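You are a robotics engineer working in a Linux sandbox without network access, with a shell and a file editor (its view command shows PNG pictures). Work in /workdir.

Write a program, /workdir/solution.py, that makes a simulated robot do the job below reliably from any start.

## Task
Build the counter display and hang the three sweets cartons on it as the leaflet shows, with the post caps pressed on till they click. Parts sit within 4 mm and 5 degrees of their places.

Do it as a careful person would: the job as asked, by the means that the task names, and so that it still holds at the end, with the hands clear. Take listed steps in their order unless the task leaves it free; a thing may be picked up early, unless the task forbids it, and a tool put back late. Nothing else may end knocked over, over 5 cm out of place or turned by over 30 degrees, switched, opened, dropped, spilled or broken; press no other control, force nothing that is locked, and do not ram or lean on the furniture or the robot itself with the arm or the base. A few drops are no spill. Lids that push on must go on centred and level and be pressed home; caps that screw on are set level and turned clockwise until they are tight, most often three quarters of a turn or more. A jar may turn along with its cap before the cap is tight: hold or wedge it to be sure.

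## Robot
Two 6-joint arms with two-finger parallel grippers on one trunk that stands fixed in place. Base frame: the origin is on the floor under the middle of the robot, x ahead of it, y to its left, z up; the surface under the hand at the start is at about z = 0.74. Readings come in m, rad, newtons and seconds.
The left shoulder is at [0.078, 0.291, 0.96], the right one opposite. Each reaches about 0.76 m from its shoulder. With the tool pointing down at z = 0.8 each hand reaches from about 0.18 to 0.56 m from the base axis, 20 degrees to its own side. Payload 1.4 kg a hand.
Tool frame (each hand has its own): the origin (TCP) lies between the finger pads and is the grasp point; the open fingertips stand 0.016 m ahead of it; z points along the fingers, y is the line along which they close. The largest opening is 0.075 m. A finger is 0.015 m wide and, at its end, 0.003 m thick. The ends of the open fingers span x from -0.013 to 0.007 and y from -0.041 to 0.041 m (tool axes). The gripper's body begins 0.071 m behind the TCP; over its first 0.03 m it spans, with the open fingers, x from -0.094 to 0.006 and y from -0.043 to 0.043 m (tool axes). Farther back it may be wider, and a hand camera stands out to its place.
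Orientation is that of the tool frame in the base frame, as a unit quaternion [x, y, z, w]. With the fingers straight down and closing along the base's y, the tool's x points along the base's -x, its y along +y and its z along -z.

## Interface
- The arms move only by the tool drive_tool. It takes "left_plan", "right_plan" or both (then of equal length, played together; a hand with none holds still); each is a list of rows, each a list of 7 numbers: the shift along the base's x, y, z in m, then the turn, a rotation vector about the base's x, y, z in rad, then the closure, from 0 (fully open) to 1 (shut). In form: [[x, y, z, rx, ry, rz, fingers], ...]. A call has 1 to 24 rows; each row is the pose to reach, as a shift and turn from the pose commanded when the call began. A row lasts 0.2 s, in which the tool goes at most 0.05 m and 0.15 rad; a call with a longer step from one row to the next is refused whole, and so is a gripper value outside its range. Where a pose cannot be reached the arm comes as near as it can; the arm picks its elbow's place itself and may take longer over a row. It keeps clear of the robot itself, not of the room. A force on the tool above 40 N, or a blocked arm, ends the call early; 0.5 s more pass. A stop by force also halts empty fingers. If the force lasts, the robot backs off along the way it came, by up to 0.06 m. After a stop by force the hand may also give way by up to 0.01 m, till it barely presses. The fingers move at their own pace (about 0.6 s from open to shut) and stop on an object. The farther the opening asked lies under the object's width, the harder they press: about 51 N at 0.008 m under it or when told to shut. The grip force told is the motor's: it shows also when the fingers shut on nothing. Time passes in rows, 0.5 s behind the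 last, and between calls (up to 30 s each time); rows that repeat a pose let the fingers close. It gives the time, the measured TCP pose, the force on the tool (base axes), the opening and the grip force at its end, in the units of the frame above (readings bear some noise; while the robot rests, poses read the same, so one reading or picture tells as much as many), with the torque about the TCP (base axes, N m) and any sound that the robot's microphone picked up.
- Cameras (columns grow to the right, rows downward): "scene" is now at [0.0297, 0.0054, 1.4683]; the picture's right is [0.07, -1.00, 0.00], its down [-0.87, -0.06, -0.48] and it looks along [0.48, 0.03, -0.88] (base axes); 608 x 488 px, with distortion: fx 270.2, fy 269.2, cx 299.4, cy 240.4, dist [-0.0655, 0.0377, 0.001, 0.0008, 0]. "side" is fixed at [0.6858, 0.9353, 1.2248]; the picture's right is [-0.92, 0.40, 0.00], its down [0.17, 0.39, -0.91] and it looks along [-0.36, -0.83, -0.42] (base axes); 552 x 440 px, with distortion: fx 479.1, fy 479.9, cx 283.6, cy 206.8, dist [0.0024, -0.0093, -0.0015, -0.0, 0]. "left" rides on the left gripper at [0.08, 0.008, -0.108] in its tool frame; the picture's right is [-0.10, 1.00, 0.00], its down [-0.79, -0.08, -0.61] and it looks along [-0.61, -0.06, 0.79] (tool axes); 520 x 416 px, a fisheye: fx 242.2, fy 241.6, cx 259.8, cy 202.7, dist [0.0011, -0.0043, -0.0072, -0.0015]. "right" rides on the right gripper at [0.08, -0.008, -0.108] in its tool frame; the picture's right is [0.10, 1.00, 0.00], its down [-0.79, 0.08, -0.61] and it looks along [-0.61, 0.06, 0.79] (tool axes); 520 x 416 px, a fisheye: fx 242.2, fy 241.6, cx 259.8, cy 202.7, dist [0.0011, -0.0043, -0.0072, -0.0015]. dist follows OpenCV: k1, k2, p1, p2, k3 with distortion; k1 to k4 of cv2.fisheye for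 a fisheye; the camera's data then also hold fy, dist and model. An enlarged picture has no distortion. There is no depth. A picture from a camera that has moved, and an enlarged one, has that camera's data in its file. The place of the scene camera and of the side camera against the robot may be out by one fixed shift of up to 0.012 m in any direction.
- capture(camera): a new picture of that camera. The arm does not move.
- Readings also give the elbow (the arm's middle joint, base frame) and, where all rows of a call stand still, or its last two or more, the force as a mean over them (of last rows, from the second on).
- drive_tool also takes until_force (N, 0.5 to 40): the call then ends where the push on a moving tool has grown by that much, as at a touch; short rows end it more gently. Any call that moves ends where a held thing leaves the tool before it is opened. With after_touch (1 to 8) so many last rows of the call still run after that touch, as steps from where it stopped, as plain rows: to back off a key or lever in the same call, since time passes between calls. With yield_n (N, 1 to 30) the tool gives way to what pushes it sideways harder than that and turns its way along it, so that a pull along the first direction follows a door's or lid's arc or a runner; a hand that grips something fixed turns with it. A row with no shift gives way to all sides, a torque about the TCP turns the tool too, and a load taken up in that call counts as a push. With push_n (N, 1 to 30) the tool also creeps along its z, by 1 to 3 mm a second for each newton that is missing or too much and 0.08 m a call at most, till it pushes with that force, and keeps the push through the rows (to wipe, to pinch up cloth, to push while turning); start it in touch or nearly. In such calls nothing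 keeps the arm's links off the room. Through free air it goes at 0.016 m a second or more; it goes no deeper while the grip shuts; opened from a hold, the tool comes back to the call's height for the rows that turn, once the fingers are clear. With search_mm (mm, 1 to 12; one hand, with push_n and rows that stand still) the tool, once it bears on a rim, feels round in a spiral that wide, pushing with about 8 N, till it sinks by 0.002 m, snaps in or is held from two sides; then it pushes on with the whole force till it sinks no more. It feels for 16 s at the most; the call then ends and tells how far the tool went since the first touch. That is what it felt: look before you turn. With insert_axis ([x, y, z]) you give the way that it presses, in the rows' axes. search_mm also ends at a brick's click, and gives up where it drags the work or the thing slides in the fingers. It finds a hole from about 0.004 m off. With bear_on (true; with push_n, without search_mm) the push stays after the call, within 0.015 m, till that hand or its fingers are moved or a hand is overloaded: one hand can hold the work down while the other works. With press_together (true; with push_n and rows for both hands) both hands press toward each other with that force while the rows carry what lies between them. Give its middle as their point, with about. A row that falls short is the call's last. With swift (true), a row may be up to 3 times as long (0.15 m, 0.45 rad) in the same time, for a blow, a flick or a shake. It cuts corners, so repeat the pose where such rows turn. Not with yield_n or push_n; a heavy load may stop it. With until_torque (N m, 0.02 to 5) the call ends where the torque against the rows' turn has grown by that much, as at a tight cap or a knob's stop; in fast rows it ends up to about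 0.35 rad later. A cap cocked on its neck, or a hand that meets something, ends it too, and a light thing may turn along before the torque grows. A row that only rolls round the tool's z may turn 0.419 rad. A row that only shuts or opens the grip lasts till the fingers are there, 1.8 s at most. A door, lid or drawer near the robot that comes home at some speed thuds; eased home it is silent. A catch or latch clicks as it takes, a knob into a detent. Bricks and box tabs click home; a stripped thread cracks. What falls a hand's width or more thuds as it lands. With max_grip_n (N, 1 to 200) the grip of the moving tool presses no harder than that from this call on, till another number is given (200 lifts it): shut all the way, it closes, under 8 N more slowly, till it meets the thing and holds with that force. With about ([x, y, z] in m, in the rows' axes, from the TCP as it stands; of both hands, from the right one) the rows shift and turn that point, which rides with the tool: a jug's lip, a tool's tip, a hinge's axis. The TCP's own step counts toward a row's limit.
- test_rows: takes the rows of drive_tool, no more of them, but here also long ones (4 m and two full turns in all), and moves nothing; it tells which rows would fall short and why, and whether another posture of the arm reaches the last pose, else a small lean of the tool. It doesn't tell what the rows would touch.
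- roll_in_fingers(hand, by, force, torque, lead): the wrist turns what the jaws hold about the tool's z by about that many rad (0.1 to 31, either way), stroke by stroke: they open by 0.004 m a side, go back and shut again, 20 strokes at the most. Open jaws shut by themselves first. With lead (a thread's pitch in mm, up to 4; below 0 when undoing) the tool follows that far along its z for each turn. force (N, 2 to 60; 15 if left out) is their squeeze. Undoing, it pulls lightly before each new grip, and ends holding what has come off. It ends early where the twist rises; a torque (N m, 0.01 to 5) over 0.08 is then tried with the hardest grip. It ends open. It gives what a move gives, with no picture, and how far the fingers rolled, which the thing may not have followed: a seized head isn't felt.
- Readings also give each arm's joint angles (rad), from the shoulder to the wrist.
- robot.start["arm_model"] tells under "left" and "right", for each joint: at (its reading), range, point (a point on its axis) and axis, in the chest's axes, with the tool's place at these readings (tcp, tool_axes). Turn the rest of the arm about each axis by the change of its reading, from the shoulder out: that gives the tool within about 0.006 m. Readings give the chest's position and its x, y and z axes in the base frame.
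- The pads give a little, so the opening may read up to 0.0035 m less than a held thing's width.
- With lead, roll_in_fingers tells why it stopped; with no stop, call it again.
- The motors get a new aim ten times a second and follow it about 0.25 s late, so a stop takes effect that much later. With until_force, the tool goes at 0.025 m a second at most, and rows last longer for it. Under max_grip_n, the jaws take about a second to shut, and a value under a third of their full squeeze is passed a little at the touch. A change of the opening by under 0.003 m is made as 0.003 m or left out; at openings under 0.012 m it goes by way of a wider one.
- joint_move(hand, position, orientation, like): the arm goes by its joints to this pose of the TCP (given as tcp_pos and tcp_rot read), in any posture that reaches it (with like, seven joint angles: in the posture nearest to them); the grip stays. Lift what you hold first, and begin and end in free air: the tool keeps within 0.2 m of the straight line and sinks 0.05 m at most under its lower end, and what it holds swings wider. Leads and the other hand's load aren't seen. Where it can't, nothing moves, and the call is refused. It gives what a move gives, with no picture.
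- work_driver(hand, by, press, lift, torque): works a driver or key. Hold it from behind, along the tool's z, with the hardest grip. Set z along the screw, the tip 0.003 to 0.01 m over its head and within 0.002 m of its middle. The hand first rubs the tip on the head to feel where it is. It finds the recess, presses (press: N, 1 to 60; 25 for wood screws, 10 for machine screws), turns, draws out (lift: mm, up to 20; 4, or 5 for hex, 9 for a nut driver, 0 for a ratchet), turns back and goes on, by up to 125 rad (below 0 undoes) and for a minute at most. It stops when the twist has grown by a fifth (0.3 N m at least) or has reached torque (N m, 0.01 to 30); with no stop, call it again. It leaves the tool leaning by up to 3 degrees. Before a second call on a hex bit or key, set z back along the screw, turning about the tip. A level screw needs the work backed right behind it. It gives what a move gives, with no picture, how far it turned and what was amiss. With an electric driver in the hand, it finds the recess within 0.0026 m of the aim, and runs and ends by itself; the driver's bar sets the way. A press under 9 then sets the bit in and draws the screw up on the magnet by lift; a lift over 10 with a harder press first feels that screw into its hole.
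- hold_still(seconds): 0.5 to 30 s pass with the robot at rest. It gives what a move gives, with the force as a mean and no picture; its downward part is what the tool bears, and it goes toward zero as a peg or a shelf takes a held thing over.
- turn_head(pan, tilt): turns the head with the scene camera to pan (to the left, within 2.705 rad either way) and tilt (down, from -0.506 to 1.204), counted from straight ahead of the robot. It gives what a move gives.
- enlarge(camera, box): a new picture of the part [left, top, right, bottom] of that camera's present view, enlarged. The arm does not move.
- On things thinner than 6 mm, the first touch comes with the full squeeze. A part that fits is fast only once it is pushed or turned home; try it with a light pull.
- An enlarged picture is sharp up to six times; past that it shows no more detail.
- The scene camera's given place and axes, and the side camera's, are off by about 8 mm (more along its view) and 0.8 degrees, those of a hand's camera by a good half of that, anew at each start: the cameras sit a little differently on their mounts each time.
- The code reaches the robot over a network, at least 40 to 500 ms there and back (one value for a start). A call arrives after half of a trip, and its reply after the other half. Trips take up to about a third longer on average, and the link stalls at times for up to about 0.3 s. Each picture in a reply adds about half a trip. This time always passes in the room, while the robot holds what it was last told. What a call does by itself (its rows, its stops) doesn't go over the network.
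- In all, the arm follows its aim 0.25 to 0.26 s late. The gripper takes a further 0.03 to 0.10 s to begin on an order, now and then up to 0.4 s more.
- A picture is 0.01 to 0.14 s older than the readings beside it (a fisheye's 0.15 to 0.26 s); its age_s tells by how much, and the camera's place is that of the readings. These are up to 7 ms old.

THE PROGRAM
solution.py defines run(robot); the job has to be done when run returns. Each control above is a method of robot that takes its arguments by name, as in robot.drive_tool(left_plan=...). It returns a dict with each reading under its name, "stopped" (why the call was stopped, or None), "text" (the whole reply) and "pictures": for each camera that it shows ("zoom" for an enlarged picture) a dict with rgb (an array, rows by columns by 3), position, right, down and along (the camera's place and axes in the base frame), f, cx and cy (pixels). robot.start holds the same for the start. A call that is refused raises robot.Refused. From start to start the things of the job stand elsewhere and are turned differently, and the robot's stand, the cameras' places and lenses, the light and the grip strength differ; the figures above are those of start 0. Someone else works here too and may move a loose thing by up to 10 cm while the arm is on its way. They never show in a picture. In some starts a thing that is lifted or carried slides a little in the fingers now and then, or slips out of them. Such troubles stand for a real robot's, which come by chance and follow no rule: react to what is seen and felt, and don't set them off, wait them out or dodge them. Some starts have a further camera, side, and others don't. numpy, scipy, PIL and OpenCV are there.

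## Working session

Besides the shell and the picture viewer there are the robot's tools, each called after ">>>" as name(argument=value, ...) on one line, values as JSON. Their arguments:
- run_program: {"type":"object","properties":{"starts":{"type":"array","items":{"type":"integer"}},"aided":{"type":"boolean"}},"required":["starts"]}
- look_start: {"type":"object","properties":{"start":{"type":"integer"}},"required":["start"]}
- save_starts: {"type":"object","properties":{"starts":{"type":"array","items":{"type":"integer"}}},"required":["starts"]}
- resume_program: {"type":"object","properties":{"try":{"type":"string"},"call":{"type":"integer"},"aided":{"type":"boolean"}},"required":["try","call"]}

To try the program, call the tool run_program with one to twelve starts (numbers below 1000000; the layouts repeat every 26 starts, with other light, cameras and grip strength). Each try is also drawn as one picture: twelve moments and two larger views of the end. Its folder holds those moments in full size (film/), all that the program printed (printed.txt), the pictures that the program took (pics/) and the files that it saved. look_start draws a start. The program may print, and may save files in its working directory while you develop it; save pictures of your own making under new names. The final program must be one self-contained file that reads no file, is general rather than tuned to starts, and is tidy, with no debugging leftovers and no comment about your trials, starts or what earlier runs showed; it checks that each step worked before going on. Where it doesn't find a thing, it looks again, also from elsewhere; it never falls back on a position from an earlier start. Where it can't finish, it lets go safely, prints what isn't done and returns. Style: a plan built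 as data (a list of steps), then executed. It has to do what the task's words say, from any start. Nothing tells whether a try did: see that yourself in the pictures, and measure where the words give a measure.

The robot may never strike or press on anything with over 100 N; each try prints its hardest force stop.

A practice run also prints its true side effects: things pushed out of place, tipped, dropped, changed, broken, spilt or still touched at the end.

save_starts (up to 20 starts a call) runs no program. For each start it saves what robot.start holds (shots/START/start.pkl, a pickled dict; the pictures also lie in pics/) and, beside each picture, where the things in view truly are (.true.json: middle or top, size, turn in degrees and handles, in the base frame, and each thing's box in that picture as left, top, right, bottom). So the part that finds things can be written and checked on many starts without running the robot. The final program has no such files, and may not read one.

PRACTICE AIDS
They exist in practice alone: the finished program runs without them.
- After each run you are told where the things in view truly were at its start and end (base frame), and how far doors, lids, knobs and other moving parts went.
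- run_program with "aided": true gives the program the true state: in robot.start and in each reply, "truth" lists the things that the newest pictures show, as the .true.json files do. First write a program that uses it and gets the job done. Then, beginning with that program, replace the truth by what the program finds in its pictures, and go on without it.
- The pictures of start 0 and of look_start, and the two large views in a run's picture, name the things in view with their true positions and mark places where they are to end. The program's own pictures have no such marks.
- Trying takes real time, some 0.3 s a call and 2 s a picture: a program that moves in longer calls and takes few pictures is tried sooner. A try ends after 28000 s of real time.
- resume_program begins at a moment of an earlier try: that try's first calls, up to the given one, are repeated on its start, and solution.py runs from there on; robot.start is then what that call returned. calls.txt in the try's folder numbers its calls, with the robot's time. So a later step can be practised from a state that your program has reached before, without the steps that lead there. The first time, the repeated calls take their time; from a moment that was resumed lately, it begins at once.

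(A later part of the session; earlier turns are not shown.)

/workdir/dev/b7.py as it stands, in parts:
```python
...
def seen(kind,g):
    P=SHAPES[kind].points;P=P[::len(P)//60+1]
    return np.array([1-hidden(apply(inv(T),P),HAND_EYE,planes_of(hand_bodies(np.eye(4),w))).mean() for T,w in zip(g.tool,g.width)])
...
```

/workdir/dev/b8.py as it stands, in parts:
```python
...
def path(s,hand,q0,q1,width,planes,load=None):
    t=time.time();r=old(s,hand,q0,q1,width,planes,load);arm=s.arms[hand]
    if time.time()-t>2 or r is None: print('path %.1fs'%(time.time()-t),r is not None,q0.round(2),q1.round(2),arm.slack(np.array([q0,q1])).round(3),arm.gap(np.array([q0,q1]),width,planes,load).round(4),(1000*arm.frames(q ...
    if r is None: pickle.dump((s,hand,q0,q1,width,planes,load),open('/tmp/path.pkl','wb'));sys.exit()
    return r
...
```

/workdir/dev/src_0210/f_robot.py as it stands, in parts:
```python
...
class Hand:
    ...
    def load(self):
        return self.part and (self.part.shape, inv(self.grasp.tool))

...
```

```bash
cd /workdir && cat > dev/t44.py <<'E'
import glob,pickle,sys,numpy as np
sys.path[:0]=['/workdir/src','/workdir/dev']
import g_job
for n in sys.argv[1:]:
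    r=sorted(glob.glob(f'/workdir/runs/0[23]*_start{n}'))[-1]
    last=None;s=n+': ';seen={}
    for f in sorted(glob.glob(r+'/looks/*.pkl')):
        d=pickle.load(open(f,'rb'));K=d['K']
        for t in d['truth'] or ():
            c=(np.array(t['centre'])-K[:3,3])*1e3
            if abs(c[0]-25)>12 or abs(c[1])>130: continue
            side='L' if c[1]>0 else 'R'
            if t['name']=='post cap' and 257<c[2]<264: seen['cap'+side]=round(c[0]-25)
            if t['name']=='grooved post' and c[2]<138: seen['post'+side]=round(c[0]-25)
            if t['name']=='header sign' and c[2]<228: seen['sign']=round(c[0]-25)
        now=tuple(seen.get(k,'.') for k in('postL','postR','sign','capL','capR'))
        stage='%d%s'%(sum(1 for w in d['world'] if w[2] and w[2].split()[0] in('socket','grooves','notch','top','peg')),'+'.join(k[:4] for k in d['kinds'][:1]))
        if now!=last: s+='[%s %s|%s] '%(f[-7:-4],stage,' '.join(map(str,now)))
        last=now
    print(s,'\n')
E
OMP_NUM_THREADS=1 timeout 500 python3 dev/t44.py 289 293 319 295 300 313 316 350 351 352 2>&1 | cut -c1-900; sed -n '/^POST_X/,/^CAP/p' src/b_shapes.py | cut -c1-170 | head -50
```

```text
289: [006 0|. . . . .] [024 1post|0 . . . .] [029 2post|0 0 . . .] [046 4hook|-1 -1 . . .] [047 5hook|0 0 . . .] [070 8sign|0 0 0 . .] [075 9cap|0 0 0 0 .] [077 9cap|0 0 -1 0 .] [093 10cap|0 0 0 0 0] [105 11cart|-1 0 -1 -1 -1] [110 12cart|-1 -1 -2 -2 -2] [115 13cart|-2 -2 -4 -5 -5]  

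293: [006 0|. . . . .] [024 1post|0 . . . .] [029 2post|0 0 . . .] [052 5hook|-1 -1 . . .] [053 6hook|0 0 . . .] [062 6hook|-1 -1 . . .] [063 7hook|0 0 . . .] [067 8sign|0 0 0 . .] [079 9cap|0 0 0 0 .] [091 10cap|0 0 0 0 0] [103 11cart|-1 0 -1 -1 -1] [111 11cart|0 0 -1 -1 -1] [113 12cart|-1 -1 -2 -2 -2] [116 12cart|-1 -1 -2 -1 -1] [118 13cart|-2 -2 -4 -5 -4]  

319: [006 0|. . . . .] [023 1post|0 . . . .] [028 2post|0 0 . . .] [048 4hook|1 1 . . .] [049 5hook|0 0 . . .] [053 5hook|0 -1 . . .] [054 6hook|0 0 . . .] [068 8sign|0 0 0 . .] [093 9cap|0 0 0 0 .] [120 10cap|0 0 0 0 0] [132 11cart|0 0 -1 0 0] [137 12cart|-2 -2 -3 -3 -3] [139 11cart|0 0 -1 0 0] [141 12cart|-2 -2 -3 -4 -4] [151 13cart|-2 -2 -4 -5 -5]  

295: [006 0|. . . . .] [030 1post|0 . . . .] [035 2post|0 0 . . .] [057 5hook|-1 -1 . . .] [058 6hook|0 0 . . .] [062 6hook|-2 -2 . . .] [063 7hook|0 0 . . .] [071 8sign|0 0 0 . .] [111 9cap|0 0 0 0 .] [227 10cap|0 0 0 0 0] [234 11cart|0 0 -1 0 0] [244 12cart|-2 -2 -3 -3 -3] [249 13cart|-2 -2 -4 -4 -4]  

300: [006 0|. . . . .] [035 1post|0 . . . .] [040 2post|0 0 . . .] [076 8sign|0 0 0 . .] [086 9cap|0 0 0 0 .] [093 10cap|0 0 0 0 0] [105 11cart|0 0 -1 -1 0] [110 12cart|-1 0 -1 -1 -1] [115 13cart|-2 -2 -4 -4 -4]  

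313: [006 0|. . . . .] [023 1post|0 . . . .] [028 2post|0 0 . . .] [045 4hook|1 1 . . .] [046 5hook|0 0 . . .] [050 5hook|1 0 . . .] [051 6hook|0 0 . . .] [071 8sign|0 0 0 . .] [083 9cap|0 0 0 0 .] [095 10cap|0 0 0 0 0] [102 11cart|0 0 -1 0 0] [107 12cart|0 0 -1 -1 -1] [112 13cart|-1 -1 -3 -2 -3]  

316: [006 0|. . . . .] [023 1post|0 . . . .] [028 2post|0 0 . . .] [044 4hook|-1 0 . . .] [045 5hook|0 0 . . .] [054 6hook|-1 0 . . .] [055 7hook|0 0 . . .] [062 8sign|0 0 0 . .] [067 9cap|0 0 0 0 .] [069 9cap|0 0 -1 0 .] [077 10cap|0 0 0 0 0] [084 11cart|-1 -1 -1 -1 -1] [087 11cart|-1 0 -1 -1 -1] [092 11cart|0 0 -1 -1 0] [094 12cart|-1 -1 -2 -2 -2] [099 13cart|-1 -1 -3 -3 -3]  

350: [006 0|. . . . .] [021 0post|3 . . . .] [023 0post|-1 . . . .] [026 1post|0 . . . .] [031 2post|0 0 . . .] [078 5hook|1 2 . . .] [079 5hook|1 1 . . .] [081 6hook|0 0 . . .] [085 6hook|0 1 . . .] [086 7hook|0 0 . . .] [094 8sign|0 0 0 . .] [102 9cap|0 0 0 0 .] [114 10cap|0 0 0 0 0] [121 11cart|0 0 -1 -1 0] [131 13cart|0 0 -1 -1 -1]  

351: [006 0|. . . . .] [023 1post|0 . . . .] [028 2post|0 0 . . .] [047 4hook|1 1 . . .] [048 5hook|0 0 . . .] [062 6hook|1 1 . . .] [063 7hook|0 0 . . .] [071 8sign|0 0 0 . .] [076 9cap|0 0 0 0 .] [088 10cap|0 0 0 0 0] [095 11cart|0 0 -1 -1 0] [110 13cart|-1 -1 -2 -2 -1]  

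352: [006 0|. . . . .] [028 1post|0 . . . .] [038 2post|0 0 . . .] [059 4hook|1 0 . . .] [060 5hook|0 0 . . .] [064 5hook|1 0 . . .] [065 6hook|0 0 . . .] [077 8sign|0 0 0 . .] [095 9cap|0 0 0 0 .] [102 10cap|0 0 0 0 0] [109 11cart|0 0 -1 0 0] [114 12cart|0 0 -1 -1 -1] [119 13cart|-1 -1 -1 -1 -1]  

POST_X, POST_Y, POST_TOP = 25, 120, 260
FIRST_SLOT, SLOT_PITCH, SLOTS = 45, 20, 9
NOTCHES = (70, 0, -70)
HOLDERS = ((95, -230), (95, -320))
RACK_Y, RACKS = 315, {"sign": -120, "plain": -30, "notched": 60}
RAIL_Y, RAIL_TOP = (-220, -290, -360), 50
MAT_X, MAT_Y = (-210, 150), span(450)

TABLE_X, TABLE_Y = (-255, 470), (-630, 560)
MAT = Shape(box(MAT_X, MAT_Y, (TABLE_Z + 0.5, 0)), spacing=1000)
STANDS = Shape(*[box(span(21.5, x), span(23.5, y), (0, 30)) for x, y in HOLDERS],
               *[box((x + s * 4, x + s * 11.7), span(70, RACK_Y), (0, 17.5)) for x in RACKS.values() for s in (-1, 1)],
               box(span(3), span(95, RAIL_Y[1]), (0, RAIL_TOP)), spacing=1000)
FOOT = Shape(box(span(64.7), span(149.8), (2.3, 9.8)),
             *[box(span(13.8, POST_X), span(15.8, s * POST_Y), (9.8, 45)) for s in (-1, 1)], spacing=1000)
TABLE = Shape(solid(box((-250, 600), (-600, 1500), (-60, TABLE_Z))), spacing=2000)
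ROOM = Shape(solid(prism(rect((165, 420), (40, 520), TABLE_Z), rect((260, 420), (40, 520), 270))),
             solid(box((170, 500), (480, 1200), (TABLE_Z, 150))), solid(box((-40, 170), (540, 1200), (TABLE_Z, 10))),
             solid(box((480, 600), span(1500), (-100, 1500))), spacing=2000)


def slots():
    return [(loop([(x, -2.5, z - 5.5), (x, 2.5, z - 5.5), (x, 2.5, z + 5.5), (x, -2.5, z + 5.5)]), [])
            for x in (-10.1, 10.1) for z in FIRST_SLOT + SLOT_PITCH * np.arange(SLOTS)]


def notched_board():
    top = [(-114, 85)]
    for y in sorted(NOTCHES):
        top += [(y - 12.5, 85), (y - 10.5, 81), (y - 10.5, 77), (y + 10.5, 77), (y + 10.5, 81), (y + 12.5, 85)]
    top.append((114, 85))
    teeth = [solid(plate(span(3), t)) for t in ([(-114, 77)] + top[:4], top[4:10], top[10:16], top[16:] + [(114, 77)])]
    return Shape(lines(plate(span(3), [(-114, 0)] + top + [(114, 0)])), solid(box(span(3), span(114), (0, 77))), *teeth)


def carton():
    tab = [(-26, 65), (-26, 89), (-19, 96), (19, 96), (26, 89), (26, 65)]
    hole = [(-12, 71), (-12, 80), (0, 88), (12, 80), (12, 71)]
    frame = ([(-26, 65), (-26, 71), (26, 71), (26, 65)], [(-26, 88), (-26, 89), (-19, 96), (19, 96), (26, 89), (26, 88)],
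             *[[(s * 26, 71), (s * 26, 88), (s * 12, 88), (s * 12, 71)] for s in (1, -1)])
    return Shape(box(span(17), span(26), (0, 50)), prism(rect(span(17), span(26), 50), rect(span(1.5), span(26), 65.5)),
                 lines(plate(span(1.5), tab)), lines(plate(span(1.5), hole)), *[solid(plate(span(1.5), f)) for f in frame])


def hook():
    def rod(a, b):
        ring = [2 * np.array([0, np.cos(t), np.sin(t)]) for t in np.arange(4) * np.pi / 2]
        return rounded([(a, b)], 2), [[end + r for end in (a, b) for r in ring]]

    root, knee, tip = np.array([[-6.7, 0, -30], [-52.8, 0, -30], [-59.4, 0, -24.8]])
```

```bash
cd /workdir && sed -n '143,180p' src/c_planning.py; sed -n '/^def hand_bodies/,/^$/p;/^FINGER/,/^$/p;/^SHAPES/,/^$/p' src/b_shapes.py | cut -c1-170; cat dev/st.py; cat dev/main_resume.py; grep -n -A8 "def save" dev/tracing.py | cut -c1-250; grep -n -A8 "^def pics" dev/*.py | cut -c1-220 | head -14
```

```text
    return found


def hand_gap(T, width, planes):
    return np.min([gap(shape, poses, planes) for shape, poses in hand_bodies(T, width)], axis=0)


def lowest(bodies):
    """The height of the lowest point of shapes at their poses."""
    return np.min([(T[..., 2, :3] @ shape.corners.T).min(-1) + T[..., 2, 3] - shape.pad for shape, T in bodies], axis=0)


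def fitting(kind, grasps):
    """Those grasps in which nothing but the pads touches the part."""
    return grasps[hand_gap(grasps.tool, grasps.width + 4 * MM, SHAPES[kind].planes) > 0.5 * MM]


def all_grasps(kind):
    tool, width, force, cost = (np.array(a * 2) for a in zip(*PINCHES[kind]()))
    return fitting(kind, Grasps(tool, width, force, cost, np.arange(len(cost)) // (len(cost) // 2), 0 * cost))


def fingertip_presses(point):
    """Tool poses with the lowest corner of the shut fingertips on a point (mm), the steepest being the cheapest."""
    lean, heading, roll = (a.ravel() for a in np.meshgrid(range(0, 61, 10), range(0, 360, 20), range(0, 360, 45)))
    R = rot(Z, heading * DEG) @ rot(Y, lean * DEG) @ rot(Z, roll * DEG) @ DOWN
    tips = np.array(rect((-5, 7), span(3), 16)) * MM
    weight = np.exp(-R[:, 2] @ tips.T / MM)
    tool = at(*point) @ pose(R=R) @ pose(-weight @ tips / weight.sum(1, keepdims=True))
    fit = R[:, 2, 0] < np.sin(35 * DEG)
    tool, cost = np.tile(tool[fit], (2, 1, 1)), np.tile(lean[fit] / 30, 2)
    return Grasps(tool, 0 * cost, 0 * cost, cost, np.arange(len(cost)) // fit.sum(), 0 * cost)


def opening(width):
    return np.clip(width + 0.013, 0.016, OPEN)


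FINGERS = {s: [finger(s, (16, -15), (-5, -34), (3, 10), spacing=3.5),
               finger(s, (-15, -62), (-34, -100), (10, 29), spacing=9, pad=0.5)] for s in (1, -1)}
PADS = Shape(solid(box((-7, 7), span(0.5), (-15, 16))), spacing=2)      # the space midway between the pads
PALM = Shape(solid(box((-94, 7), span(43), (-85, -62))), solid(box((-90, -12), span(31), (-190, -85))),
             solid(box((-15, 75), span(14), (-131, -117))), solid(box((71, 105), span(23), (-140, -104))), spacing=12, pad=3)
LIMBS = [Shape(solid(box(*size)), spacing=28, pad=8) for size in (
    (span(45, 10), span(48), (-110, 40)), (span(42), span(46), (-40, 305)),
    ((-10, 250), span(38), (18, 98)), ((-35, 100), span(38), (-108, 38)))]

def hand_bodies(T, width):
    """The hand's shapes with their poses, for tool poses T and openings."""
    shift = np.asarray(width)[..., None] * Y / 2
    return [(PALM, T)] + [(shape, T @ pose(s * shift)) for s in (1, -1) for shape in FINGERS[s]]

SHAPES = {
    "foot": FOOT,
    "post": Shape(box((-10, -3.4), span(12), (0, 250)), box((3.4, 10), span(12), (0, 250)),
                  solid(box(span(4), span(5), (0, 250))), *slots()),
    "plain": Shape(box(span(3), span(114), (0, 70))),
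    "notched": notched_board(),
    "sign": Shape(box(span(3), span(114), (0, 50))),
    "hook": hook(),
    "cap": cap(),
    "carton": carton(),
}
import sys,pickle,time;sys.path[:0]=['/workdir/src','/workdir/dev']
from g_job import *
np.set_printoptions(precision=3,suppress=True,linewidth=160)
def state(run,k):
    job=pickle.load(open('/workdir/runs/%s/state_%s.pkl'%(run,k),'rb'))[0]
    if not hasattr(job.world,'failures'): job.world.failures=[]
    job.world.seed=getattr(job.world,'seed',0)
    return job
import glob,json
def replies(run):
    with open('/workdir/runs/%s/replies.pkl'%run,'rb') as f:
        while True:
            try: yield pickle.load(f)
            except EOFError: return
def pics(run,lo,hi):
    """{call: (camera, Picture)}"""
    want={n:p for n,c,a,r,p in replies(run) if p and lo<=n<=hi};out={}
    files=[(f,json.load(open(f))) for f in sorted(glob.glob('/workdir/runs/%s/pics/*.json'%run)) if 'true' not in f]
    for n,p in want.items():
        (cam,d),=p.items()
        m=[f for f,j in files if f.endswith(cam+'.json') and abs(j['f']-d['f'])<.2 and abs(j['cx']-d['cx'])<.2 and np.allclose(j['position'],d['position'],atol=2e-4) and abs(j['age_s']-d['age_s'])<.002]
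        if m: out[n]=cam,Picture(dict(d,rgb=cv2.imread(m[0][:-4]+'png')[...,::-1].copy()))
    return out
import sys; sys.path[:0]=['/workdir/src','/workdir/dev']
from g_job import *
def run(robot):
    import os
    path,last,*lost=[l for l in open('/workdir/dev/resume.txt') if os.getcwd().split('_')[-1]+'/' in l][0].split()
    job=TRACE.load(robot,'/workdir/runs/'+path);Eyes.survey=lambda self:None
    job.world.grasps={kind: all_grasps(kind) for kind in PINCHES}
    for h in job.hands: h.baffled=0
    for p in job.world.parts:
        if p.kind in lost:
            p.lose()
            if lost[1:]: p.last=at(*np.array(lost[1:],float))
    import g_job;g_job.MOST_SETBACKS=3
    job.plan=PLAN[:int(last)];job.execute();job.leave()
57:    def save(s,job,name):
58-        robot=job.rig.robot;job.rig.robot=None;reply=job.rig.reply;job.rig.reply=None;earlier=job.eyes.earlier;job.eyes.earlier={}
59-        pickle.dump((job,s.K,s.n),open('state_%s.pkl'%name,'wb'));job.rig.robot=robot;job.rig.reply=reply;job.eyes.earlier=earlier;s.say('STATE',name,'call',s.n)
60-    def load(s,robot,path):
61-        job,s.K,s.n=pickle.load(open(path,'rb'));job.rig.robot=robot;job.rig.reply=robot.start;return job
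62-TRACE=Trace()
dev/st.py:15:def pics(run,lo,hi):
dev/st.py-16-    """{call: (camera, Picture)}"""
dev/st.py-17-    want={n:p for n,c,a,r,p in replies(run) if p and lo<=n<=hi};out={}
dev/st.py-18-    files=[(f,json.load(open(f))) for f in sorted(glob.glob('/workdir/runs/%s/pics/*.json'%run)) if 'true' not in f]
dev/st.py-19-    for n,p in want.items():
dev/st.py-20-        (cam,d),=p.items()
dev/st.py-21-        m=[f for f,j in files if f.endswith(cam+'.json') and abs(j['f']-d['f'])<.2 and abs(j['cx']-d['cx'])<.2 and np.allclose(j['position'],d['position'],atol=2e-4) and abs(j['age_s']-d['age_s'])<.002]
dev/st.py-22-        if m: out[n]=cam,Picture(dict(d,rgb=cv2.imread(m[0][:-4]+'png')[...,::-1].copy()))
dev/st.py-23-    return out
```

```bash
cd /workdir; ls; cmp solution.py dev/built_037.py && echo same; diff -r src dev/src_0210 && echo srcsame; wc -l src/*.py
```

```text
build.py
dev
layouts.py
mont.py
pics
runs
shots
solution.py
src
start0
same
srcsame
   147 src/a_geometry.py
   251 src/b_shapes.py
   806 src/c_planning.py
   234 src/d_vision.py
   496 src/e_finding.py
   380 src/f_robot.py
   800 src/g_job.py
  3114 total
```

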